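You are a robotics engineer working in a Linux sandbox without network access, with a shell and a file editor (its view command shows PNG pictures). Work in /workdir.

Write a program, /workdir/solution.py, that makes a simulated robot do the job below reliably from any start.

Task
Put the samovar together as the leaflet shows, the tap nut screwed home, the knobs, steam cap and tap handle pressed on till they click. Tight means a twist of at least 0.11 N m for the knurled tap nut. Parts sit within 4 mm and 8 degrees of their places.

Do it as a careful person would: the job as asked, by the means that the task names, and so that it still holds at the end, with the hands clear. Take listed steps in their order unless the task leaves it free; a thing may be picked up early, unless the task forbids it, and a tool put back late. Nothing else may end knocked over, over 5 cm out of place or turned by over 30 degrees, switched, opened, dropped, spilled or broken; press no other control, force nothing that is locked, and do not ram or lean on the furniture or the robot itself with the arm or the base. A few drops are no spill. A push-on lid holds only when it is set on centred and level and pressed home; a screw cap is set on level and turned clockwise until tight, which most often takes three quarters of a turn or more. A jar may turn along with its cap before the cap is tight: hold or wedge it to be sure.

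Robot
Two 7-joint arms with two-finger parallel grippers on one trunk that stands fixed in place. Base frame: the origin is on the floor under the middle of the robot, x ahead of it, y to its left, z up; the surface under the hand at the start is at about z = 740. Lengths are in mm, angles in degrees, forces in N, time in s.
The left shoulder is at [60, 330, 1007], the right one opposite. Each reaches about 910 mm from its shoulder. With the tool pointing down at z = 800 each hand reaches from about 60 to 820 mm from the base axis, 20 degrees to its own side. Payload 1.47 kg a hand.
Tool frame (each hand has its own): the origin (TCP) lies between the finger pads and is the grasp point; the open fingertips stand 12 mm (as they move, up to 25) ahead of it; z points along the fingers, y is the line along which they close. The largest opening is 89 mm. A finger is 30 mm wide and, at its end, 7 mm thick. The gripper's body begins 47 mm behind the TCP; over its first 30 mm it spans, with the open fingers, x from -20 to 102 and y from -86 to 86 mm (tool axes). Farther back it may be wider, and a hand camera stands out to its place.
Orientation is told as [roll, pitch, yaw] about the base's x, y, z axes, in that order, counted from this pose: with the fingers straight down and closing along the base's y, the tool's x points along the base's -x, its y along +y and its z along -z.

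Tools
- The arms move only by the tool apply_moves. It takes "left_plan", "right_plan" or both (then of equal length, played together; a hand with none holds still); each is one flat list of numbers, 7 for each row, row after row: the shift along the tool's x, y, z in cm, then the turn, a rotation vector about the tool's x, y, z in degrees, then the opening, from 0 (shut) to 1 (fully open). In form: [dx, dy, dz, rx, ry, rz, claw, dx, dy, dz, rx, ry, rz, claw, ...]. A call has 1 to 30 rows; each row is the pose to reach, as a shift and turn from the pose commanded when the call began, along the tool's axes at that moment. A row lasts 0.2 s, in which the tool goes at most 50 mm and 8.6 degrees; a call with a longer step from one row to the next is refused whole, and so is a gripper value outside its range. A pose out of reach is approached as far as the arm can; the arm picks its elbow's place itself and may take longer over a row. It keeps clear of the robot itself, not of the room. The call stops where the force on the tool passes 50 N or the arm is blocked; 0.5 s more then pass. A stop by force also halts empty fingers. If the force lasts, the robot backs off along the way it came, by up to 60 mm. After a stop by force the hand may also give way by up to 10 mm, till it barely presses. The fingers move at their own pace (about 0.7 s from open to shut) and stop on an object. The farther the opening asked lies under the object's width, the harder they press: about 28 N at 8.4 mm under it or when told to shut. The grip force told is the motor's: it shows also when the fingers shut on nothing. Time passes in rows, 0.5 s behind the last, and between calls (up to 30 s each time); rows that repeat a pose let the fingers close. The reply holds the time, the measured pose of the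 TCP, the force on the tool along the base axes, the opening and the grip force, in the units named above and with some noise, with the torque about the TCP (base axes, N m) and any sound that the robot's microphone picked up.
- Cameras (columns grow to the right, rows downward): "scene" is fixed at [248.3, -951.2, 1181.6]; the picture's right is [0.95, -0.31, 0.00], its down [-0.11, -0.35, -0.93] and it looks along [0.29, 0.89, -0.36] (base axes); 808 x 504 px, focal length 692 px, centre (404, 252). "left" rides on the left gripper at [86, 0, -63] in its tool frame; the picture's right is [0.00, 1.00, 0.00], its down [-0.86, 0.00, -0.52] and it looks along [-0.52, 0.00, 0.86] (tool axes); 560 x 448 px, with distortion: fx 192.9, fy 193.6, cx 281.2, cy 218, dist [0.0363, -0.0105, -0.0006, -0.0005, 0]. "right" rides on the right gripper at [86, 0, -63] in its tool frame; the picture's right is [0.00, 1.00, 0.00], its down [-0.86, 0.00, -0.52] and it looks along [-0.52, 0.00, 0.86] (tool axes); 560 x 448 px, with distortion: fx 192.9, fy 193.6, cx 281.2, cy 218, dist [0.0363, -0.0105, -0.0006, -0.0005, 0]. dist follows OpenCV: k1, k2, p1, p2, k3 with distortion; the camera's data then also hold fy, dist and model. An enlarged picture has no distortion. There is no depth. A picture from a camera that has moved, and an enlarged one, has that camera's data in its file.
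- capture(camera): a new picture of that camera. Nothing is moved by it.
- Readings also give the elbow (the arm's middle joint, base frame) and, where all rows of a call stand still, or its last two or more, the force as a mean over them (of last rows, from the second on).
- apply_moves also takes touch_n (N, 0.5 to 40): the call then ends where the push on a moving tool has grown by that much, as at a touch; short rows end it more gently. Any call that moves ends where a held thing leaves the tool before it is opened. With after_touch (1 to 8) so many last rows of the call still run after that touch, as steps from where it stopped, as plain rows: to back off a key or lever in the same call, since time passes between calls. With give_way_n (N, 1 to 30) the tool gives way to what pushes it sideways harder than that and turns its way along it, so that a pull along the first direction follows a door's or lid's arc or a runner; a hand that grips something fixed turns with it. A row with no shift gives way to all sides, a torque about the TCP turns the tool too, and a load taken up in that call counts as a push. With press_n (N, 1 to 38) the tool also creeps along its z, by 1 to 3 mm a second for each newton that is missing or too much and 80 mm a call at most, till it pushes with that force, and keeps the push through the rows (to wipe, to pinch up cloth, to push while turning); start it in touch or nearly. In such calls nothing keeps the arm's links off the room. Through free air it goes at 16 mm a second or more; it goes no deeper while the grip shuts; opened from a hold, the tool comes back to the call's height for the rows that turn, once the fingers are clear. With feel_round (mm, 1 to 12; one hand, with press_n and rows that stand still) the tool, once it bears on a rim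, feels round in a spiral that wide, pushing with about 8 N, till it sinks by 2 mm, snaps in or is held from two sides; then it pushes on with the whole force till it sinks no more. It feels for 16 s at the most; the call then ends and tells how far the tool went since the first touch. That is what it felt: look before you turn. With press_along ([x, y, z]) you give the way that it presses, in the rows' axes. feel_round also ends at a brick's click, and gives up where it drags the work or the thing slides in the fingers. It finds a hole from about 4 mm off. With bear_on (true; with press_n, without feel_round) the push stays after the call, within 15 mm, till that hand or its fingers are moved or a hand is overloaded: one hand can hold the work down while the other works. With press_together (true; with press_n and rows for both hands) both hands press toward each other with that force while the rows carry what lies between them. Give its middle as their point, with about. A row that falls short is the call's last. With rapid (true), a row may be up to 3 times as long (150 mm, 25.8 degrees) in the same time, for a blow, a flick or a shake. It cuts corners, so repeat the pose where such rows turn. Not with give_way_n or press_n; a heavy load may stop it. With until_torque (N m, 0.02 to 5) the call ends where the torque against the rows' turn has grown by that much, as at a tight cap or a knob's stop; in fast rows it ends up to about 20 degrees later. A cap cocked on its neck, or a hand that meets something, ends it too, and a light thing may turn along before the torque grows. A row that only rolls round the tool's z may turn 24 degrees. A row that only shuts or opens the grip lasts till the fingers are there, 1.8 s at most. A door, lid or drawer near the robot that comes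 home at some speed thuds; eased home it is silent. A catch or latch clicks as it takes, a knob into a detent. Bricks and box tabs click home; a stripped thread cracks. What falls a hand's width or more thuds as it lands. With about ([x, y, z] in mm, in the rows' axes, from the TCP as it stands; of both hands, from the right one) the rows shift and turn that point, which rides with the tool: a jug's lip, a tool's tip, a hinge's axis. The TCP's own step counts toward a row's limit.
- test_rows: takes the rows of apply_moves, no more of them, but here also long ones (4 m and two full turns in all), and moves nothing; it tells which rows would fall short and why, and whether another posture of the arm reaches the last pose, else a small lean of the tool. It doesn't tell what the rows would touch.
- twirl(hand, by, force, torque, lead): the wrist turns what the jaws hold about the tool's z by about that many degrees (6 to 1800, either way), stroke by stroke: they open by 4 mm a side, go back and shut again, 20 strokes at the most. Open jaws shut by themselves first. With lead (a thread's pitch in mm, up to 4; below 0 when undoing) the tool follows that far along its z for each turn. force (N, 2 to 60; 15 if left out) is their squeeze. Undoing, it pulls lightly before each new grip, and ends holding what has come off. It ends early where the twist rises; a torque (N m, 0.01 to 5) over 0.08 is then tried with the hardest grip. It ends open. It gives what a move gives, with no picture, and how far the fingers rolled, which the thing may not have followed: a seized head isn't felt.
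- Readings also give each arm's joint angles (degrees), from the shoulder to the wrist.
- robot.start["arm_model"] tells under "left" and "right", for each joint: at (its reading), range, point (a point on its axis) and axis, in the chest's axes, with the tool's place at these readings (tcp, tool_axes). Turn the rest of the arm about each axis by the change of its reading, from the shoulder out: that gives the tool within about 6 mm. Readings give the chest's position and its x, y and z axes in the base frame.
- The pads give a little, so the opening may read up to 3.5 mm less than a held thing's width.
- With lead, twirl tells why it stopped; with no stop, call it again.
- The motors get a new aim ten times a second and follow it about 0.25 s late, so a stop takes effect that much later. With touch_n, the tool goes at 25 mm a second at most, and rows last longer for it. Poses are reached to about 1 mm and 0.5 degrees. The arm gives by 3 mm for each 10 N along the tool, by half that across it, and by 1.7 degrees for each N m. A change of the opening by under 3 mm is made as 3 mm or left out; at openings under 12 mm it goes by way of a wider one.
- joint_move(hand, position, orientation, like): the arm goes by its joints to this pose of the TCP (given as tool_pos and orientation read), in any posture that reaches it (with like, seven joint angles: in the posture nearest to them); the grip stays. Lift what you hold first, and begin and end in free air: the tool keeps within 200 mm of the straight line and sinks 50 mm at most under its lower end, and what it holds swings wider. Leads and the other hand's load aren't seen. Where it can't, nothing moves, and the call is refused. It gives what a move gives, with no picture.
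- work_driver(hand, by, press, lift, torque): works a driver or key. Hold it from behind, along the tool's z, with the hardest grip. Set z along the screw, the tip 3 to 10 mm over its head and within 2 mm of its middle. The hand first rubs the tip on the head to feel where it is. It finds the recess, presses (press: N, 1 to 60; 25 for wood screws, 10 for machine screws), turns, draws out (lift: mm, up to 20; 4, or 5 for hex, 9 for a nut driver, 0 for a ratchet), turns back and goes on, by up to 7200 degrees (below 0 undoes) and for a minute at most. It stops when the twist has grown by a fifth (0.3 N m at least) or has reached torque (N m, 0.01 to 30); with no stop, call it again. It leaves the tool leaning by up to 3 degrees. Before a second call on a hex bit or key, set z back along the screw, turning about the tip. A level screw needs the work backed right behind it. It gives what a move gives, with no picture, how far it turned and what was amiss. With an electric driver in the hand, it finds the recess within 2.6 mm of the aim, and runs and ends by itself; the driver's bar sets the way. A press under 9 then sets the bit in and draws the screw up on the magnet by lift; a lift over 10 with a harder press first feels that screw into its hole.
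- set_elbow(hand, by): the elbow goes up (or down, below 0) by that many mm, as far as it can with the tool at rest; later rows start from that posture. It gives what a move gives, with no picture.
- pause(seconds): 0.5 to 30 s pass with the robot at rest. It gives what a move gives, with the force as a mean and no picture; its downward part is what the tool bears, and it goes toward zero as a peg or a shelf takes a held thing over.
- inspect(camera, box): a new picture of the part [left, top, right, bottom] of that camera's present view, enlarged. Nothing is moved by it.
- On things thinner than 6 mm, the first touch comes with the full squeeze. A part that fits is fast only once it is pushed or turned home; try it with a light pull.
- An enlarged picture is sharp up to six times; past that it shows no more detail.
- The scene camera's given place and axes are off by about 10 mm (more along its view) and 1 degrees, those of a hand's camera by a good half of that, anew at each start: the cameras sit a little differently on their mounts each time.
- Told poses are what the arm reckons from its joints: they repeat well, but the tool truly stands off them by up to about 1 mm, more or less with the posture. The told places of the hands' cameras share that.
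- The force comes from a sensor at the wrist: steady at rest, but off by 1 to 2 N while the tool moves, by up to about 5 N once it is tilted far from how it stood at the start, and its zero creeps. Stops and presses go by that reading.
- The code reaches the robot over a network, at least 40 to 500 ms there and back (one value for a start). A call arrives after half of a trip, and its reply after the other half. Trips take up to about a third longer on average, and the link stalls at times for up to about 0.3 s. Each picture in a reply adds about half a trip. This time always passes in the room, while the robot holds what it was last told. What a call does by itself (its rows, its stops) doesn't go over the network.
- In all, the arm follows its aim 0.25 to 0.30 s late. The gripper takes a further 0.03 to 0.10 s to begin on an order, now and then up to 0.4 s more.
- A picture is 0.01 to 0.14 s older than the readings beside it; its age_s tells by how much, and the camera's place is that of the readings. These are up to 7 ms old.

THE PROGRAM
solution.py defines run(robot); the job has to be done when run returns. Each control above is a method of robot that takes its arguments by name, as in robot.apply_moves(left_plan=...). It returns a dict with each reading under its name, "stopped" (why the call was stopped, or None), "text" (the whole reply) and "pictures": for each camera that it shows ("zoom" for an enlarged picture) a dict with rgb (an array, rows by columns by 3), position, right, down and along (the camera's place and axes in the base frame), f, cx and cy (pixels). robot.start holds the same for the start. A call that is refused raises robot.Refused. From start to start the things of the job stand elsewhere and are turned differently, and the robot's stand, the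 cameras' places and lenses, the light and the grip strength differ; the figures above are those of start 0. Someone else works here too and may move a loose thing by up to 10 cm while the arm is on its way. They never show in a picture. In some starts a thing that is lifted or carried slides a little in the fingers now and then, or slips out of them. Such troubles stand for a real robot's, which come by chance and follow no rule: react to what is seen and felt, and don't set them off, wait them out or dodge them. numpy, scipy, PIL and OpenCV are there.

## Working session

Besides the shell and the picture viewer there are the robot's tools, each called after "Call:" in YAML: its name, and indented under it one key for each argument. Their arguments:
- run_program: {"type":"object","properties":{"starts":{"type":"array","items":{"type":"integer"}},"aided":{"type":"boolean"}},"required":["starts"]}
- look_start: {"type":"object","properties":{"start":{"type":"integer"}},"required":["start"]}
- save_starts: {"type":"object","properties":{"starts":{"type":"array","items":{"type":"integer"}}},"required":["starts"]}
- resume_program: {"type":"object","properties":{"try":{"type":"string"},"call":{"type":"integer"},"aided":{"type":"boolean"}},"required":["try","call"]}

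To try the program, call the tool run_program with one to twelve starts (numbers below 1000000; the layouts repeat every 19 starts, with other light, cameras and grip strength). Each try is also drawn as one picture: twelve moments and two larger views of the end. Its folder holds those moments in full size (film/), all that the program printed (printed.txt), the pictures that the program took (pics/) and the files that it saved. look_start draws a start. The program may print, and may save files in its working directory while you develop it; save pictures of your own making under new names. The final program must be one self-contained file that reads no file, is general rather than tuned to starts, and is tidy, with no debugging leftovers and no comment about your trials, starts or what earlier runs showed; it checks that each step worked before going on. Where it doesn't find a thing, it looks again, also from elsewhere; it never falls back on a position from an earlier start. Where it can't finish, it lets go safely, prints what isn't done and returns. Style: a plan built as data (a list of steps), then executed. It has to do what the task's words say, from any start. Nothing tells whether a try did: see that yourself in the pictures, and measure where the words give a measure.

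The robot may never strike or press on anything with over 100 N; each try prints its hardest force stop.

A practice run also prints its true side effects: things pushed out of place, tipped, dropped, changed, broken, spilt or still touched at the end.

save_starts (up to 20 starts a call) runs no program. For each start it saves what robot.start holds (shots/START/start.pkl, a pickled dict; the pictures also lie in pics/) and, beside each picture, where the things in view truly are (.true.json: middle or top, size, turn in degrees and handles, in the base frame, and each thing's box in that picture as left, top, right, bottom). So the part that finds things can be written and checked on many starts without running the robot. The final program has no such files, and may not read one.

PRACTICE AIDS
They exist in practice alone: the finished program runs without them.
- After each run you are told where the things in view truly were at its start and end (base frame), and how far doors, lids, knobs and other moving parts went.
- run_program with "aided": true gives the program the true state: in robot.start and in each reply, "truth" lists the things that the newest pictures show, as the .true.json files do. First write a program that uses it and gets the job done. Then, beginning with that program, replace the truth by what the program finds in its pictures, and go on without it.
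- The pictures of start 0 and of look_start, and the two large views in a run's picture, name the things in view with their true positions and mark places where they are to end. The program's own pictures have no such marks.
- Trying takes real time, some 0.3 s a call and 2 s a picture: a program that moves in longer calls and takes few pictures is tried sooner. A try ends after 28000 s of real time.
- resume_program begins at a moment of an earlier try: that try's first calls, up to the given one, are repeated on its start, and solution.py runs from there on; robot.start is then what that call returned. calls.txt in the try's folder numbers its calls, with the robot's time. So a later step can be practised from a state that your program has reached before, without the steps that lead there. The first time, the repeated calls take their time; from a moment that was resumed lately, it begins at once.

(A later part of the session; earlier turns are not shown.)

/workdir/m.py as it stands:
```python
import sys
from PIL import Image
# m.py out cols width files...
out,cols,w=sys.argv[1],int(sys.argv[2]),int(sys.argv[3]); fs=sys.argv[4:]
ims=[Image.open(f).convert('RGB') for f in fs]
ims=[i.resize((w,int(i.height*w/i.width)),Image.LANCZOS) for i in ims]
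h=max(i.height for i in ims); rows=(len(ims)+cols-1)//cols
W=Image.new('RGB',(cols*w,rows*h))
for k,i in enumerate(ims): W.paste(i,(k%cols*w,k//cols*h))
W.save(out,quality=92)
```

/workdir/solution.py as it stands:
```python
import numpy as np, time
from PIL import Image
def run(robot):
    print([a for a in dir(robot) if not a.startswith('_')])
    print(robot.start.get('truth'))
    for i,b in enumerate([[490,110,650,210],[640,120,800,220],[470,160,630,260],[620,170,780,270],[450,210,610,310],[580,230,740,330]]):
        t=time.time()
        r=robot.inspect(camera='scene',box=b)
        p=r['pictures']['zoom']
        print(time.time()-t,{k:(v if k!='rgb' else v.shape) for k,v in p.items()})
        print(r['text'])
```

View /workdir/v/a.jpg

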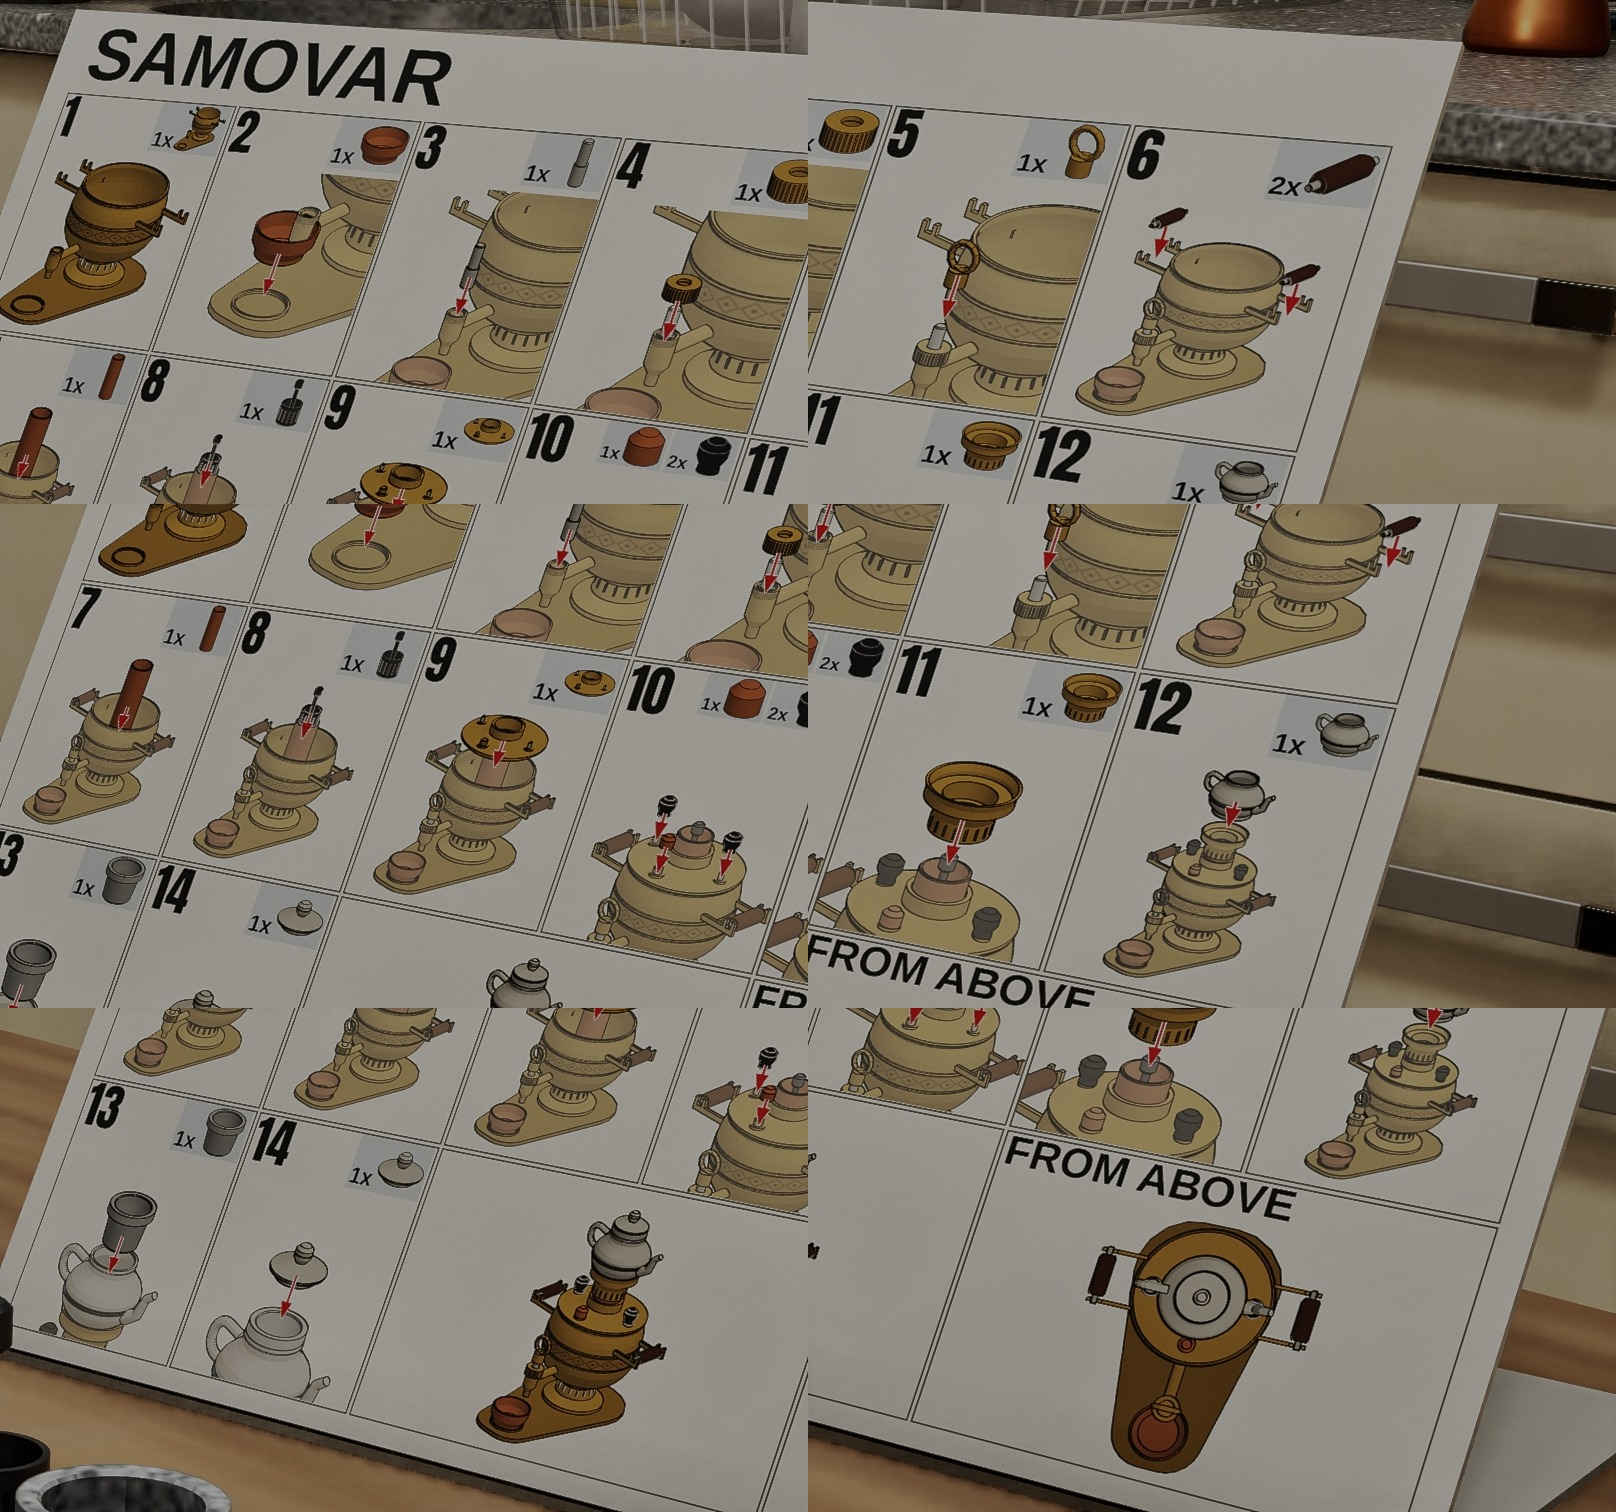

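Call:
save_starts:
  starts: [19,20,21,22,23,24,25,26,27,28,29,30,31,32,33,34,35,36,37,38]

```text
shots/19: start.pkl, pics/000_scene.true.json, pics/000_right.true.json, pics/000_left.true.json
shots/20: start.pkl, pics/000_scene.true.json, pics/000_right.true.json, pics/000_left.true.json
shots/21: start.pkl, pics/000_scene.true.json, pics/000_right.true.json, pics/000_left.true.json
shots/22: start.pkl, pics/000_scene.true.json, pics/000_right.true.json, pics/000_left.true.json
shots/23: start.pkl, pics/000_scene.true.json, pics/000_right.true.json, pics/000_left.true.json
shots/24: start.pkl, pics/000_scene.true.json, pics/000_right.true.json, pics/000_left.true.json
shots/25: start.pkl, pics/000_scene.true.json, pics/000_right.true.json, pics/000_left.true.json
shots/26: start.pkl, pics/000_scene.true.json, pics/000_right.true.json, pics/000_left.true.json
shots/27: start.pkl, pics/000_scene.true.json, pics/000_right.true.json, pics/000_left.true.json
shots/28: start.pkl, pics/000_scene.true.json, pics/000_right.true.json, pics/000_left.true.json
shots/29: start.pkl, pics/000_scene.true.json, pics/000_right.true.json, pics/000_left.true.json
shots/30: start.pkl, pics/000_scene.true.json, pics/000_right.true.json, pics/000_left.true.json
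shots/31: start.pkl, pics/000_scene.true.json, pics/000_right.true.json, pics/000_left.true.json
shots/32: start.pkl, pics/000_scene.true.json, pics/000_right.true.json, pics/000_left.true.json
shots/33: start.pkl, pics/000_scene.true.json, pics/000_right.true.json, pics/000_left.true.json
shots/34: start.pkl, pics/000_scene.true.json, pics/000_right.true.json, pics/000_left.true.json
shots/35: start.pkl, pics/000_scene.true.json, pics/000_right.true.json, pics/000_left.true.json
shots/36: start.pkl, pics/000_scene.true.json, pics/000_right.true.json, pics/000_left.true.json
shots/37: start.pkl, pics/000_scene.true.json, pics/000_right.true.json, pics/000_left.true.json
shots/38: start.pkl, pics/000_scene.true.json, pics/000_right.true.json, pics/000_left.true.json
```

```bash
cd /workdir; cat > t.py <<'E'
import json,pickle,numpy as np
from collections import defaultdict
A=defaultdict(list)
for s in range(39):
    T={}
    for c in ['scene','left','right']:
        d=json.load(open(f'shots/{s}/pics/000_{c}.true.json'))
        for t in d['things']:
            T[(t['name'],tuple(t['centre']))]=t
    d=pickle.load(open(f'shots/{s}/start.pkl','rb'))
    b=[t for t in T.values() if t['name']=='samovar body'][0]
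    p=[t for t in T.values() if t['name']=='china teapot']
    l=[t for t in T.values() if t['name']=='samovar lid']
    h=[t for t in T.values() if t['name']=='tap handle']
    print(s,len(T),b['centre'],b['yaw'],'pot',p[0]['yaw'],'lid',l[0]['yaw'],'h',h[0]['tilt'],[round(v) for v in d['left_tool_pos']],[round(v) for v in d['right_tool_pos']],d['chest position'],d['pictures']['right']['f'])
    for t in T.values(): A[t['name']].append(t['centre']+t['size']+[t['tilt']])
for k,v in A.items():
    v=np.array(v); print(k,len(v),v.min(0),v.max(0))
E
python3 t.py
```

```text
0 16 [562.0, 38.0, 815.0] 178.0 pot 7.0 lid -91.0 h 103 [456, 82, 1027] [435, -278, 1036] [0.0, -0.0, 1007.0] 192.9
1 16 [380.0, -29.0, 815.0] -98.0 pot -87.0 lid -87.0 h 103 [463, -9, 1073] [467, -439, 1037] [-0.0, -0.0, 1006.9] 192.9
2 16 [437.0, 95.0, 815.0] -98.0 pot -89.0 lid -89.0 h 92 [434, 162, 1038] [407, -220, 1029] [-0.1, -0.1, 1007.0] 192.9
3 16 [509.0, 28.0, 815.0] -95.0 pot 177.0 lid -93.0 h 99 [384, 78, 1107] [393, -245, 1078] [-0.1, -0.1, 1006.8] 192.9
4 16 [397.0, -98.0, 815.0] -91.0 pot -94.0 lid -94.0 h 103 [460, -49, 984] [400, -501, 1038] [-0.2, 0.3, 1007.0] 192.9
5 16 [409.0, 104.0, 815.0] -94.0 pot 170.0 lid -90.0 h 103 [357, 160, 1093] [410, -215, 1042] [0.1, 0.0, 1006.9] 192.9
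6 16 [398.0, -53.0, 815.0] -82.0 pot 0.0 lid -89.0 h 103 [462, 34, 1012] [438, -448, 1034] [-0.1, -0.1, 1007.1] 192.9
7 16 [475.0, -24.0, 815.0] -102.0 pot -87.0 lid -87.0 h 103 [463, 20, 1037] [434, -419, 1036] [-0.0, 0.1, 1006.8] 192.9
8 16 [523.0, -5.0, 815.0] 93.0 pot -93.0 lid -93.0 h 102 [388, 53, 1098] [413, -339, 1049] [0.2, 0.0, 1006.8] 192.9
9 16 [447.0, 79.0, 815.0] -168.0 pot 155.0 lid -90.0 h 99 [440, 144, 1066] [554, -348, 1012] [-0.0, 0.1, 1007.1] 192.9
10 16 [572.0, 53.0, 815.0] -90.0 pot -94.0 lid 85.0 h 103 [454, 92, 1040] [427, -321, 1050] [0.2, 0.1, 1006.9] 192.9
11 16 [610.0, -19.0, 815.0] 174.0 pot -32.0 lid -90.0 h 103 [457, 71, 1043] [488, -421, 1016] [0.0, 0.2, 1007.0] 192.9
12 16 [529.0, -14.0, 815.0] -82.0 pot 4.0 lid -88.0 h 103 [461, 49, 1032] [377, -268, 1066] [-0.1, -0.0, 1006.8] 192.9
13 16 [462.0, 75.0, 815.0] 82.0 pot 3.0 lid -87.0 h 103 [443, 134, 1056] [390, -248, 1110] [0.1, -0.0, 1006.9] 192.9
14 16 [665.0, 65.0, 815.0] -91.0 pot 82.0 lid 174.0 h 103 [368, 133, 1105] [314, -639, 1114] [0.0, 0.0, 1007.3] 192.9
15 16 [410.0, -2.0, 815.0] -89.0 pot -93.0 lid 55.0 h 103 [384, 78, 1056] [424, -329, 1036] [0.1, 0.1, 1007.2] 192.9
16 16 [457.0, 80.0, 815.0] 96.0 pot -89.0 lid -89.0 h 103 [434, 159, 1024] [398, -237, 1053] [-0.1, 0.2, 1007.0] 192.9
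17 16 [513.0, 29.0, 815.0] -3.0 pot -85.0 lid -84.0 h 103 [384, 75, 1101] [391, -247, 1059] [-0.0, -0.0, 1007.0] 192.9
18 16 [416.0, -30.0, 815.0] -88.0 pot 145.0 lid -91.0 h 103 [463, -3, 1032] [371, -277, 1080] [0.0, 0.0, 1007.0] 192.9
19 16 [562.0, 38.0, 815.0] 178.0 pot 7.0 lid -91.0 h 103 [387, 59, 1055] [367, -280, 1110] [0.1, -0.1, 1006.9] 192.9
20 16 [380.0, -29.0, 815.0] -98.0 pot -87.0 lid -87.0 h 103 [463, 12, 1076] [413, -481, 1038] [-0.1, 0.4, 1007.0] 192.9
21 16 [437.0, 95.0, 815.0] -98.0 pot -89.0 lid -89.0 h 92 [439, 146, 1040] [418, -198, 1084] [-0.2, -0.1, 1006.8] 192.9
22 16 [509.0, 28.0, 815.0] -95.0 pot 177.0 lid -93.0 h 99 [441, 143, 1040] [579, -331, 1031] [0.1, 0.1, 1007.1] 192.9
23 16 [397.0, -98.0, 815.0] -91.0 pot -94.0 lid -94.0 h 103 [462, -20, 1089] [368, -505, 1115] [0.1, -0.1, 1007.2] 192.9
24 16 [409.0, 104.0, 815.0] -94.0 pot 170.0 lid -90.0 h 103 [422, 190, 1053] [347, -182, 1103] [-0.1, 0.2, 1006.8] 192.9
25 16 [398.0, -53.0, 815.0] -82.0 pot 0.0 lid -89.0 h 103 [513, 22, 1015] [349, -365, 1114] [0.0, 0.0, 1007.1] 192.9
26 16 [475.0, -24.0, 815.0] -102.0 pot -87.0 lid -87.0 h 103 [388, 54, 1070] [369, -279, 1088] [0.1, -0.1, 1007.0] 192.9
27 16 [523.0, -5.0, 815.0] 93.0 pot -93.0 lid -93.0 h 102 [383, 82, 1066] [390, -249, 1048] [0.1, -0.0, 1006.9] 192.9
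28 16 [447.0, 79.0, 815.0] -168.0 pot 155.0 lid -90.0 h 99 [361, 151, 1087] [342, -191, 1114] [0.0, -0.1, 1006.8] 192.9
29 16 [572.0, 53.0, 815.0] -90.0 pot -94.0 lid 85.0 h 103 [442, 139, 1034] [407, -221, 1034] [-0.1, -0.0, 1007.1] 192.9
30 16 [610.0, -19.0, 815.0] 174.0 pot -32.0 lid -90.0 h 103 [381, 91, 1080] [398, -236, 1087] [0.1, -0.1, 1006.8] 192.9
31 16 [529.0, -14.0, 815.0] -82.0 pot 4.0 lid -88.0 h 103 [381, 89, 1062] [386, -256, 1096] [0.0, 0.0, 1007.1] 192.9
32 16 [462.0, 75.0, 815.0] 82.0 pot 3.0 lid -87.0 h 103 [380, 94, 1113] [439, -267, 1038] [0.1, -0.0, 1007.1] 192.9
33 16 [665.0, 65.0, 815.0] -91.0 pot 82.0 lid 174.0 h 103 [369, 130, 1099] [479, -237, 1009] [-0.1, 0.1, 1006.9] 192.9
34 16 [410.0, -2.0, 815.0] -89.0 pot -93.0 lid 55.0 h 103 [449, 113, 1013] [453, -301, 1017] [0.1, -0.1, 1006.9] 192.9
35 16 [457.0, 80.0, 815.0] 96.0 pot -89.0 lid -89.0 h 103 [370, 130, 1085] [417, -200, 1022] [-0.0, -0.0, 1007.0] 192.9
36 16 [513.0, 29.0, 815.0] -3.0 pot -85.0 lid -84.0 h 103 [456, 80, 1016] [408, -217, 1094] [0.1, -0.1, 1007.0] 192.9
37 16 [416.0, -30.0, 815.0] -88.0 pot 145.0 lid -91.0 h 103 [457, 72, 1025] [363, -288, 1114] [0.1, 0.0, 1007.0] 192.9
38 16 [562.0, 38.0, 815.0] 178.0 pot 7.0 lid -91.0 h 103 [456, 80, 1042] [403, -228, 1083] [-0.2, -0.1, 1007.1] 192.9
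samovar body 39 [380. -98. 815. 224. 257. 150.   0.] [665. 104. 815. 224. 257. 150.   0.]
copper drip bowl 39 [ 411. -416.  757.   58.   58.   27.    0.] [ 642. -172.  757.   58.   58.   27.    0.]
tap cone 39 [ 345. -496.  767.   13.   13.   46.    0.] [ 574. -208.  767.   13.   13.   46.    0.]
wooden handle grip 78 [ 241. -462.  749.   18.   62.   18.    0.] [ 515. -104.  755.   18.   62.   18.  179.]
copper fire tube 39 [349. 136. 814.  42.  42. 140.   0.] [694. 308. 814.  42.  42. 140.   0.]
charcoal basket 39 [ 487. -355.  782.   36.   35.   76.    0.] [ 738. -115.  782.   36.   35.   76.    0.]
samovar lid 39 [334. 288. 759. 136. 136.  30.   0.] [555. 443. 759. 136. 136.  30.   0.]
samovar crown 39 [312. 142. 765.  76.  76.  42.   0.] [584. 308. 765.  76.  76.  42.   0.]
china teapot 39 [504. 241. 779. 145.  87.  70.   0.] [692. 477. 779. 145.  87.  70.   0.]
tea strainer 39 [ 451. -403.  766.   53.   53.   45.    0.] [ 705. -215.  766.   53.   53.   45.    0.]
china teapot lid 39 [ 395. -495.  759.   52.   52.   30.    0.] [ 691. -298.  759.   52.   52.   30.    1.]
knurled tap nut 39 [ 295. -496.  750.   27.   27.   12.    0.] [ 580. -230.  750.   27.   27.   12.    0.]
tap handle 39 [ 333. -448.  751.   33.   17.   43.   92.] [ 651. -200.  752.   33.   17.   43.  103.]
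black lid knob 78 [ 245. -479.  751.   20.   20.   22.    0.] [ 616. -123.  755.   20.   20.   22.    0.]
```

```bash
cd /workdir; mkdir -p dev; cat > dev/xlib.py <<'E'
import numpy as np, time, pickle, cv2
from scipy.spatial.transform import Rotation as Rot
R0=np.diag([-1.,1,-1])
def rz(a): return Rot.from_euler('z',a,degrees=True).as_matrix()
def ry(a): return Rot.from_euler('y',a,degrees=True).as_matrix()
def rx(a): return Rot.from_euler('x',a,degrees=True).as_matrix()
def ori(r,p,y): return rz(y)@ry(p)@rx(r)@R0
class X:
    def __init__(s,robot): s.r=robot; s.s=dict(robot.start); s.claw={h:min(1,s.s[h+'_gripper_width']/88.8) for h in('left','right')}
    def up(s,r):
        s.s.update(r); return r
    def pose(s,h): return np.array(s.s[h+'_tool_pos']),ori(*s.s[h+'_orientation'])
    def move(s,h,p=None,R=None,claw=None,step=45,hold=0,**kw):
        p0,Ra=s.pose(h)
        p=p0 if p is None else np.array(p,float); R=Ra if R is None else R
        if claw is not None: s.claw[h]=claw
        d=Ra.T@(p-p0); rv=Rot.from_matrix(Ra.T@R).as_rotvec(degrees=True)
        n=int(max(1,np.ceil(np.linalg.norm(d)/step),np.ceil(np.linalg.norm(rv)/8.3)))
        rows=[]
        for i in list(range(1,n+1))+[n]*hold: rows+=[*(d*i/n/10),*(rv*i/n),s.claw[h]]
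        t=time.time()
        r=s.up(s.r.apply_moves(**{h+'_plan':[float(v) for v in rows]},**kw))
        print('move',h,np.round(p,1),'->',r[h+'_tool_pos'],r[h+'_orientation'],r[h+'_contact_force'],r[h+'_gripper_width'],r['stopped'],list(r['pictures']),round(time.time()-t,2))
        return r
    def zoom(s,h,P,z=4):
        p,R=s.pose(h)
        c=p+R@[86.3,0,-63.5]; M=R@np.array([[0,1,0],[-.855,0,-.5186],[-.5186,0,.855]]).T
        q=M.T@(np.array(P)-c); u=281+193*q[0]/q[2]; v=218+193*q[1]/q[2]
        w,hh=280/z,224/z
        u=np.clip(u,w,560-w); v=np.clip(v,hh,448-hh)
        return s.r.inspect(camera=h,box=[int(u-w),int(v-hh),int(u+w),int(v+hh)])
E
cat dev/xlib.py > solution.py; cat >> solution.py <<'E'
def run(robot):
    x=X(robot)
    r=x.move('left',[400,330,1050])
    print(r['text']); print(r.keys())
    # leaflet
    x.move('right',[480,-300,1000],ori(0,-30,0))
    robot.capture(camera='right')
    for yaw in (0,-60,-120,-180):
        R=ori(0,0,yaw)
        x.move('right',np.array([410,-30,980]),R)
        r=robot.capture(camera='right')
        x.zoom('right',[420,-30,830],1.6)
        x.zoom('right',[350,-32,810],5)
        x.zoom('right',[465,-30,830],3)
    print(r['text'],r.keys())
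E
```

```text
(no output)
```

Call:
run_program:
  starts: [18]
  aided: true

```text
start 18: the program ran to its end; ended at 16 s after 23 calls; force stops 0; side effects: none; picture: runs/004_start18/film.png
truly, at the start (base frame, mm): samovar body middle [416.0, -30.0, 815.0], turned -88.0 degrees; copper drip bowl middle [411.0, -291.0, 757.0], turned -2.0 degrees; tap cone middle [404.0, -449.0, 767.0], turned -136.0 degrees; wooden handle grip middle [315.0, -230.0, 754.0], turned -90.0 degrees; wooden handle grip middle [315.0, -285.0, 754.0], turned -90.0 degrees; copper fire tube middle [530.0, 189.0, 814.0], turned -94.0 degrees; charcoal basket middle [505.0, -235.0, 782.0], turned -90.0 degrees; samovar lid middle [353.0, 334.0, 759.0], turned -91.0 degrees; samovar crown middle [338.0, 183.0, 765.0], turned 45.0 degrees; china teapot middle [522.0, 345.0, 779.0], turned 145.0 degrees; tea strainer middle [505.0, -320.0, 766.0], turned -90.0 degrees; china teapot lid middle [505.0, -410.0, 759.0], turned -90.0 degrees; knurled tap nut middle [367.0, -355.0, 750.0], turned -112.0 degrees; tap handle middle [447.0, -381.0, 751.0], turned -113.0 degrees; black lid knob middle [245.0, -263.0, 751.0], turned -11.0 degrees; black lid knob middle [316.0, -406.0, 755.0], turned -143.0 degrees
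truly, at the end (base frame, mm): samovar body middle [416.0, -30.0, 815.0], turned -88.0 degrees; copper drip bowl middle [411.0, -291.0, 757.0], turned -2.0 degrees; tap cone middle [404.0, -449.0, 767.0], turned -136.0 degrees; wooden handle grip middle [315.0, -230.0, 754.0], turned -90.0 degrees; wooden handle grip middle [315.0, -285.0, 754.0], turned -90.0 degrees; copper fire tube middle [530.0, 189.0, 814.0], turned -94.0 degrees; charcoal basket middle [505.0, -235.0, 782.0], turned -90.0 degrees; samovar lid middle [353.0, 334.0, 759.0], turned -91.0 degrees; samovar crown middle [338.0, 183.0, 765.0], turned 45.0 degrees; china teapot middle [522.0, 345.0, 779.0], turned 145.0 degrees; tea strainer middle [505.0, -320.0, 766.0], turned -90.0 degrees; china teapot lid middle [505.0, -410.0, 759.0], turned -90.0 degrees; knurled tap nut middle [367.0, -355.0, 750.0], turned -112.0 degrees; tap handle middle [447.0, -381.0, 751.0], turned -113.0 degrees; black lid knob middle [245.0, -263.0, 751.0], turned -11.0 degrees; black lid knob middle [316.0, -406.0, 755.0], turned -143.0 degrees
move left [ 400.  330. 1050.] -> [400.2, 329.6, 1050.2] [0.0, 0.0, -0.1] [-0.1, 0.0, -0.4] 88.8 None [] 3.01
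t: 3.0
left_tool_pos: [400.2, 329.6, 1050.2]
left_orientation: [0.0, 0.0, -0.1]
left_contact_force: [-0.1, 0.0, -0.4]
left_wrist_torque: [0.0, -0.01, 0.0]
left_gripper_width: 88.8
left_grip_force: 0.1
left_joint angles: [14.6, -27.8, -11.5, 129.0, -5.5, 78.4, -174.6]
left_elbow: [-26.1, 363.2, 1290.1]
right_tool_pos: [371.0, -276.8, 1080.1]
right_orientation: [0.0, 0.0, 0.0]
right_contact_force: [0.3, 0.3, -0.3]
right_wrist_torque: [-0.06, 0.03, -0.01]
right_gripper_width: 88.8
right_grip_force: 0.1
right_joint angles: [72.0, -47.2, -39.5, 125.5, -27.9, 93.8, -139.3]
right_elbow: [34.0, -519.0, 1236.0]
left joints allow a turn about the tool's z of: [0.0, -360.0]
chest position: [0.0, 0.0, 1007.0]
chest axes: [[1.0, 0.0, 0.0], [0.0, 1.0, 0.0], [0.0, 0.0, 1.0]]
dict_keys(['stopped', 'text', 't', 'left_tool_pos', 'left_orientation', 'left_contact_force', 'left_wrist_torque', 'left_gripper_width', 'left_grip_force', 'left_joint angles', 'left_elbow', 'right_tool_pos', 'right_orientation', 'right_contact_force', 'right_wrist_torque', 'right_gripper_width', 'right_grip_force', 'right_joint angles', 'right_elbow', "left joints allow a turn about the tool's z of", 'chest position', 'chest axes', 'truth', 'pictures'])
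move right [ 480. -300. 1000.] -> [479.9, -300.3, 1000.7] [0.0, -29.9, 0.1] [0.2, 0.1, -0.1] 88.8 None [] 1.47
move right [410. -30. 980.] -> [411.0, -28.8, 979.7] [-0.2, -0.1, -0.2] [0.4, 0.3, 0.0] 88.8 None [] 2.12
move right [410. -30. 980.] -> [409.6, -30.3, 979.6] [0.1, -0.1, -60.2] [-0.2, 0.2, 0.2] 88.8 None [] 2.15
move right [410. -30. 980.] -> [409.9, -30.2, 980.3] [-0.2, 0.3, -119.8] [0.1, 0.1, 0.1] 88.8 None [] 2.48
move right [410. -30. 980.] -> [410.1, -30.4, 980.1] [-0.1, 0.0, -179.9] [0.2, 0.1, 0.1] 88.8 None [] 2.25
taken dict_keys(['stopped', 'text', 'taken', 'truth', 'pictures'])
```

```bash
cd /workdir; ls runs/004_start18/pics | grep png | tr '\n' ' '; python3 m.py v/a.jpg 4 500 $(ls runs/004_start18/pics/*.png | tail -16); python3 -c "
from PIL import Image
import glob
for f in sorted(glob.glob('runs/004_start18/pics/*.png'))[-4:]: print(Image.open(f).size, open(f[:-3]+'json').read())"
```

```text
000_left.png 000_right.png 000_scene.png 003_right.png 006_right.png 007_zoom.png 008_zoom.png 009_zoom.png 011_right.png 012_zoom.png 013_zoom.png 014_zoom.png 017_right.png 018_zoom.png 019_zoom.png 020_zoom.png 022_right.png 023_zoom.png 024_zoom.png 025_zoom.png (560, 448) {"position": [496.5, -29.4, 1043.3], "right": [0.0037, -1.0, -0.0], "down": [-0.8556, -0.0032, 0.5177], "along": [-0.5177, -0.0019, -0.8556], "f": 192.9, "cx": 281.2, "cy": 218.0, "fy": 193.6, "dist": [0.0363, -0.0105, -0.0006, -0.0005, 0], "model": "radial", "age_s": 0.108}
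(560, 445) {"position": [496.5, -29.4, 1043.3], "right": [0.0046, -1.0, -0.0], "down": [-0.8555, -0.004, 0.5178], "along": [-0.5178, -0.0024, -0.8555], "f": 313.6, "cx": 281.4, "cy": 284.6, "age_s": 0.098}
(560, 445) {"position": [496.5, -29.3, 1043.3], "right": [0.005, -1.0, -0.0], "down": [-0.8555, -0.0043, 0.5178], "along": [-0.5178, -0.0026, -0.8555], "f": 967.4, "cx": 275.9, "cy": 210.1, "age_s": 0.101}
(560, 445) {"position": [496.5, -29.3, 1043.3], "right": [0.0052, -1.0, -0.0], "down": [-0.8555, -0.0045, 0.5178], "along": [-0.5178, -0.0027, -0.8555], "f": 582.0, "cx": 281.8, "cy": 464.4, "age_s": 0.104}
```

View /workdir/v/a.jpg

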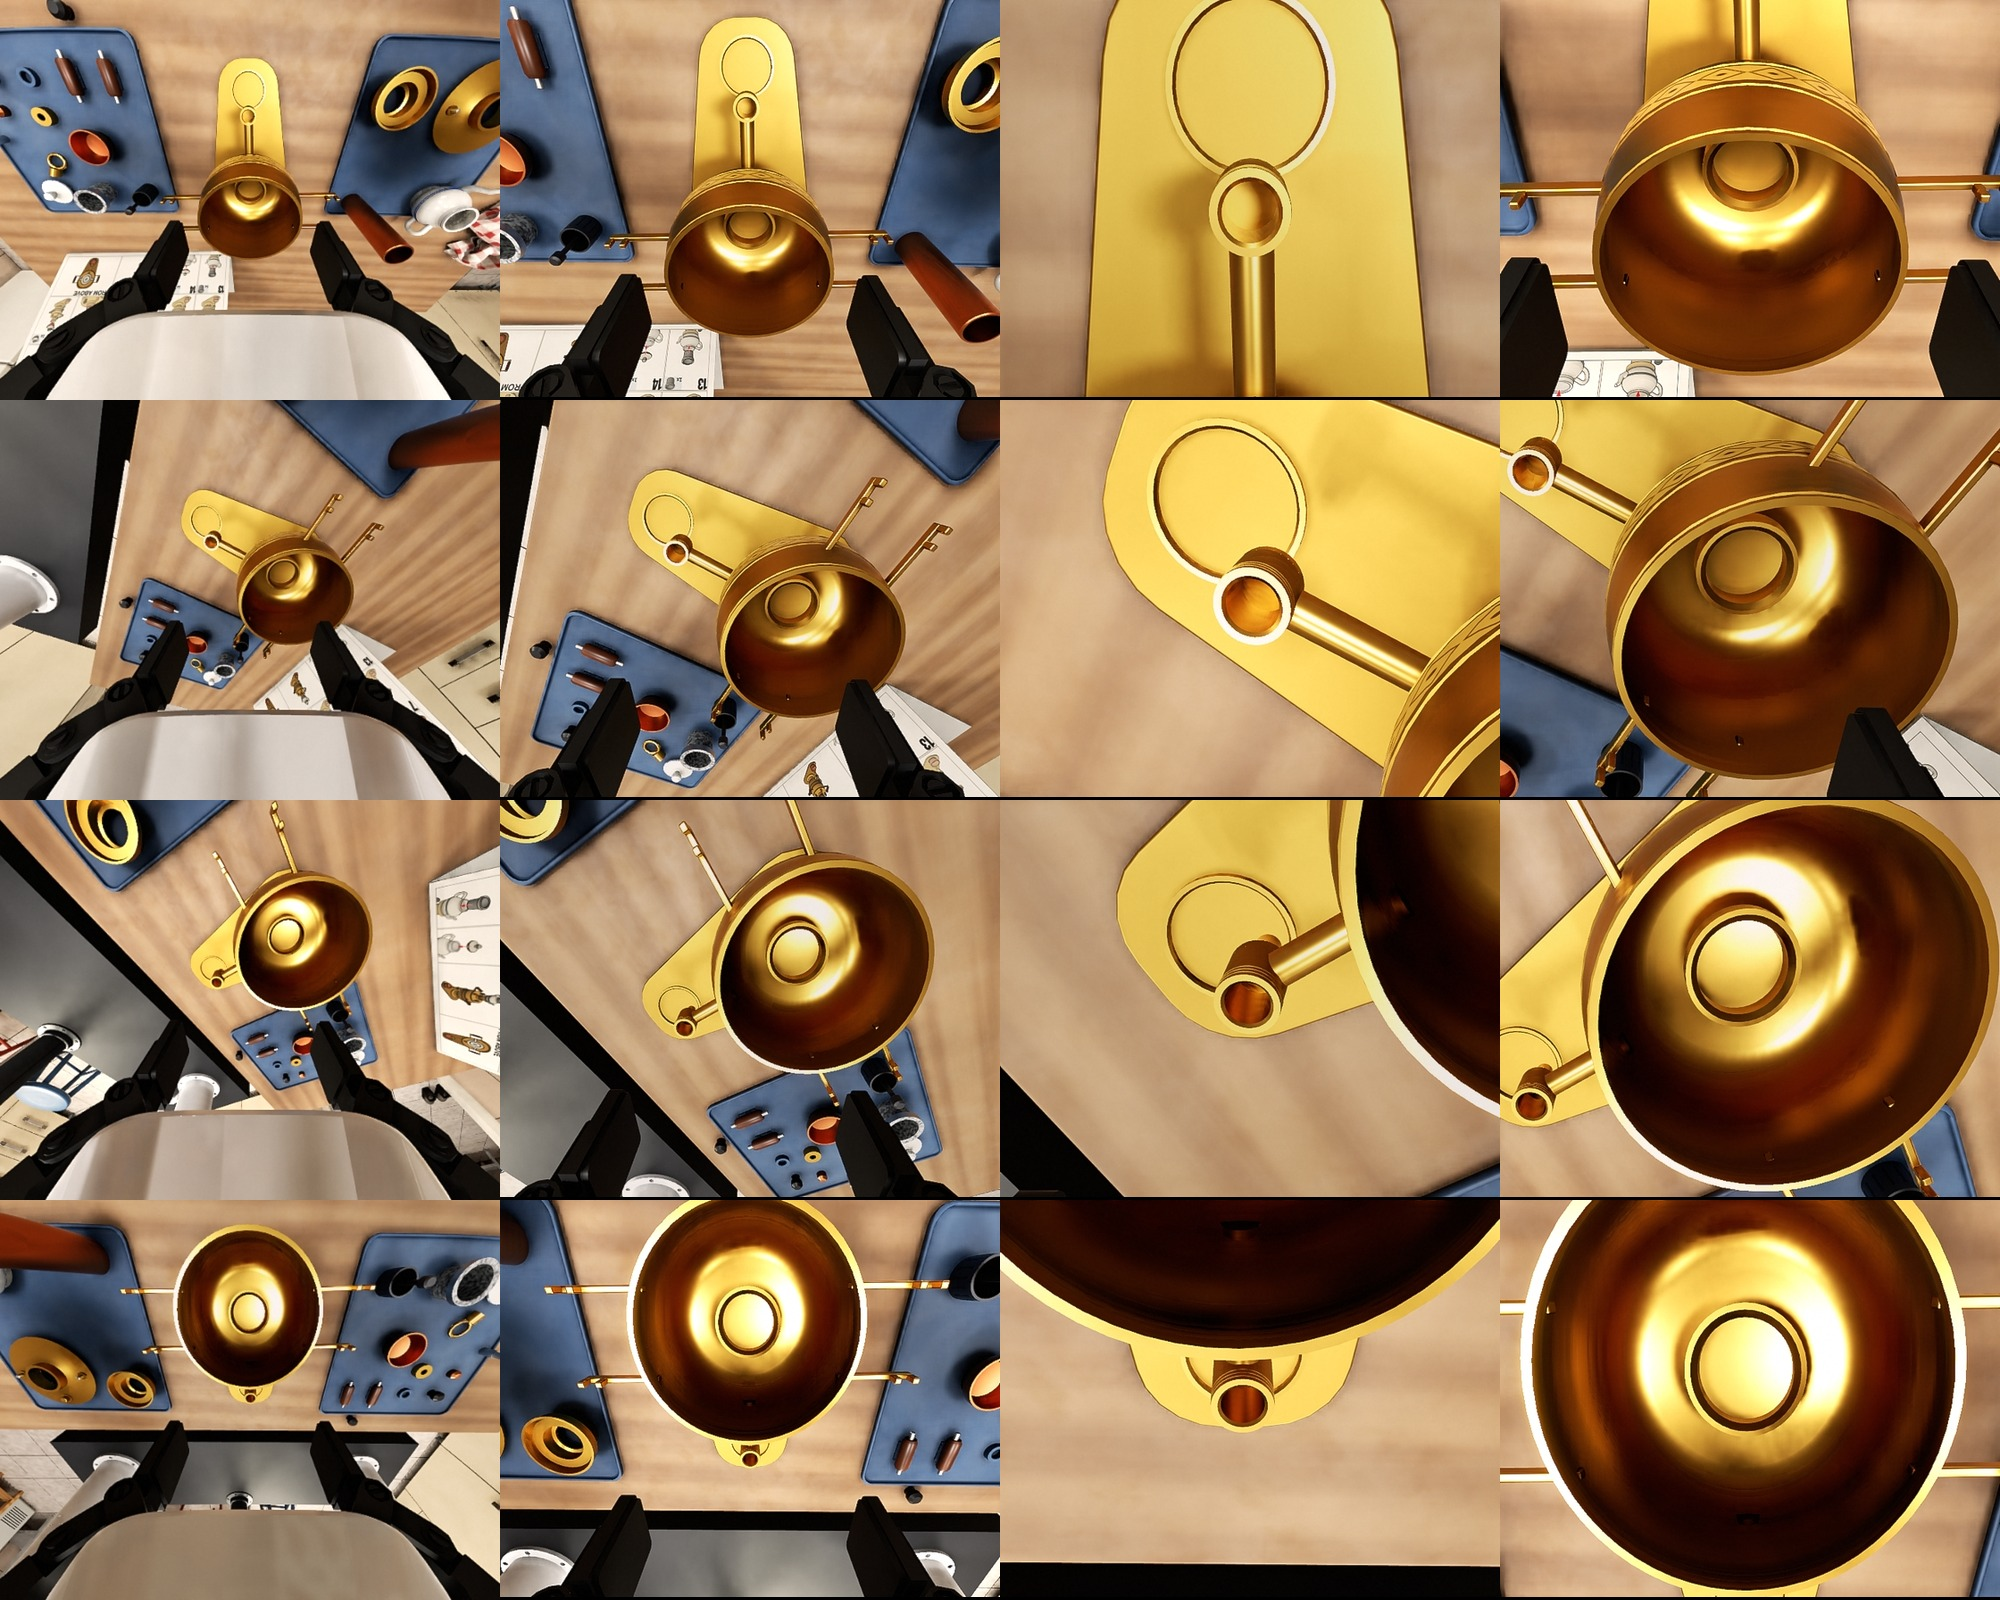

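```bash
cd /workdir; cat dev/xlib.py > solution.py; cat >> solution.py <<'E'
def run(robot):
    c=robot.start['pictures']['scene']
    M=np.array([c['right'],c['down'],c['along']])
    def z(P,size):
        q=M@(np.array(P)-c['position']); u=c['cx']+c['f']*q[0]/q[2]; v=c['cy']+c['f']*q[1]/q[2]
        h=max(42,size*c['f']/q[2]*.5+14); w=h*808/504
        u=np.clip(u,w,808-w); v=np.clip(v,h,504-h)
        robot.inspect(camera='scene',box=[int(u-w),int(v-h),int(u+w),int(v+h)])
    left=c['position'][1]>0
    for t in robot.start['truth']:
        if t['name']=='samovar body':
            a=np.radians(t['yaw']); d=np.array([np.sin(a),-np.cos(a),0])
            z(t['centre'],190); z(t['centre']+d*70-[0,0,20],80)
        elif (t['centre'][1]>0)==left:
            z(t['centre'],max(t['size'])); print(t['name'])
E
```

```text
(no output)
```

Call:
run_program:
  starts: [18,16]
  aided: true

```text
start 18: the program ran to its end; ended at 3 s after 13 calls; force stops 0; side effects: none; picture: runs/005_start18/film.png
truly, at the start (base frame, mm): samovar body middle [416.0, -30.0, 815.0], turned -88.0 degrees; copper drip bowl middle [411.0, -291.0, 757.0], turned -2.0 degrees; tap cone middle [404.0, -449.0, 767.0], turned -136.0 degrees; wooden handle grip middle [315.0, -230.0, 754.0], turned -90.0 degrees; wooden handle grip middle [315.0, -285.0, 754.0], turned -90.0 degrees; copper fire tube middle [530.0, 189.0, 814.0], turned -94.0 degrees; charcoal basket middle [505.0, -235.0, 782.0], turned -90.0 degrees; samovar lid middle [353.0, 334.0, 759.0], turned -91.0 degrees; samovar crown middle [338.0, 183.0, 765.0], turned 45.0 degrees; china teapot middle [522.0, 345.0, 779.0], turned 145.0 degrees; tea strainer middle [505.0, -320.0, 766.0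], turned -90.0 degrees; china teapot lid middle [505.0, -410.0, 759.0], turned -90.0 degrees; knurled tap nut middle [367.0, -355.0, 750.0], turned -112.0 degrees; tap handle middle [447.0, -381.0, 751.0], turned -113.0 degrees; black lid knob middle [245.0, -263.0, 751.0], turned -11.0 degrees; black lid knob middle [316.0, -406.0, 755.0], turned -143.0 degrees
truly, at the end (base frame, mm): samovar body middle [416.0, -30.0, 815.0], turned -88.0 degrees; copper drip bowl middle [411.0, -291.0, 757.0], turned -2.0 degrees; tap cone middle [404.0, -449.0, 767.0], turned -136.0 degrees; wooden handle grip middle [315.0, -230.0, 754.0], turned -90.0 degrees; wooden handle grip middle [315.0, -285.0, 754.0], turned -90.0 degrees; copper fire tube middle [530.0, 189.0, 814.0], turned -94.0 degrees; charcoal basket middle [505.0, -235.0, 782.0], turned -90.0 degrees; samovar lid middle [353.0, 334.0, 759.0], turned -91.0 degrees; samovar crown middle [338.0, 183.0, 765.0], turned 45.0 degrees; china teapot middle [522.0, 345.0, 779.0], turned 145.0 degrees; tea strainer middle [505.0, -320.0, 766.0], turned -90.0 degrees; china teapot lid middle [505.0, -410.0, 759.0], turned -90.0 degrees; knurled tap nut middle [367.0, -355.0, 750.0], turned -112.0 degrees; tap handle middle [447.0, -381.0, 751.0], turned -113.0 degrees; black lid knob middle [245.0, -263.0, 751.0], turned -11.0 degrees; black lid knob middle [316.0, -406.0, 755.0], turned -143.0 degrees
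copper drip bowl
tap cone
wooden handle grip
wooden handle grip
charcoal basket
tea strainer
china teapot lid
knurled tap nut
tap handle
black lid knob
black lid knob

start 16: the program ran to its end; ended at 2 s after 6 calls; force stops 0; side effects: none; picture: runs/005_start16/film.png
truly, at the start (base frame, mm): samovar body middle [457.0, 80.0, 815.0], turned 96.0 degrees; copper drip bowl middle [473.0, -172.0, 757.0], turned 132.0 degrees; tap cone middle [407.0, -208.0, 767.0], turned 80.0 degrees; wooden handle grip middle [342.0, -104.0, 753.0], turned 115.0 degrees; wooden handle grip middle [337.0, -222.0, 753.0], turned -102.0 degrees; copper fire tube middle [491.0, 300.0, 814.0], turned -20.0 degrees; charcoal basket middle [585.0, -116.0, 782.0], turned -61.0 degrees; samovar lid middle [400.0, 443.0, 759.0], turned -89.0 degrees; samovar crown middle [403.0, 308.0, 765.0], turned -89.0 degrees; china teapot middle [547.0, 437.0, 779.0], turned -89.0 degrees; tea strainer middle [555.0, -220.0, 766.0], turned -90.0 degrees; china teapot lid middle [561.0, -298.0, 759.0], turned 96.0 degrees; knurled tap nut middle [492.0, -253.0, 750.0], turned -144.0 degrees; tap handle middle [445.0, -335.0, 751.0], turned -106.0 degrees; black lid knob middle [289.0, -308.0, 751.0], turned -148.0 degrees; black lid knob middle [350.0, -306.0, 755.0], turned -30.0 degrees
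truly, at the end (base frame, mm): samovar body middle [457.0, 80.0, 815.0], turned 96.0 degrees; copper drip bowl middle [473.0, -172.0, 757.0], turned 132.0 degrees; tap cone middle [407.0, -208.0, 767.0], turned 80.0 degrees; wooden handle grip middle [342.0, -104.0, 753.0], turned 115.0 degrees; wooden handle grip middle [337.0, -222.0, 753.0], turned -102.0 degrees; copper fire tube middle [491.0, 300.0, 814.0], turned -20.0 degrees; charcoal basket middle [585.0, -116.0, 782.0], turned -61.0 degrees; samovar lid middle [400.0, 443.0, 759.0], turned -89.0 degrees; samovar crown middle [403.0, 308.0, 765.0], turned -89.0 degrees; china teapot middle [547.0, 437.0, 779.0], turned -89.0 degrees; tea strainer middle [555.0, -220.0, 766.0], turned -90.0 degrees; china teapot lid middle [561.0, -298.0, 759.0], turned 96.0 degrees; knurled tap nut middle [492.0, -253.0, 750.0], turned -144.0 degrees; tap handle middle [445.0, -335.0, 751.0], turned -106.0 degrees; black lid knob middle [289.0, -308.0, 751.0], turned -148.0 degrees; black lid knob middle [350.0, -306.0, 755.0], turned -30.0 degrees
copper fire tube
samovar lid
samovar crown
china teapot
```

```bash
cd /workdir; python3 m.py v/a.jpg 3 660 $(ls runs/005_start18/pics/*zoom.png | sed -n '1,5p;7,13p'); python3 m.py v/b.jpg 2 808 runs/005_start16/pics/*zoom.png
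```

```text
(no output)
```

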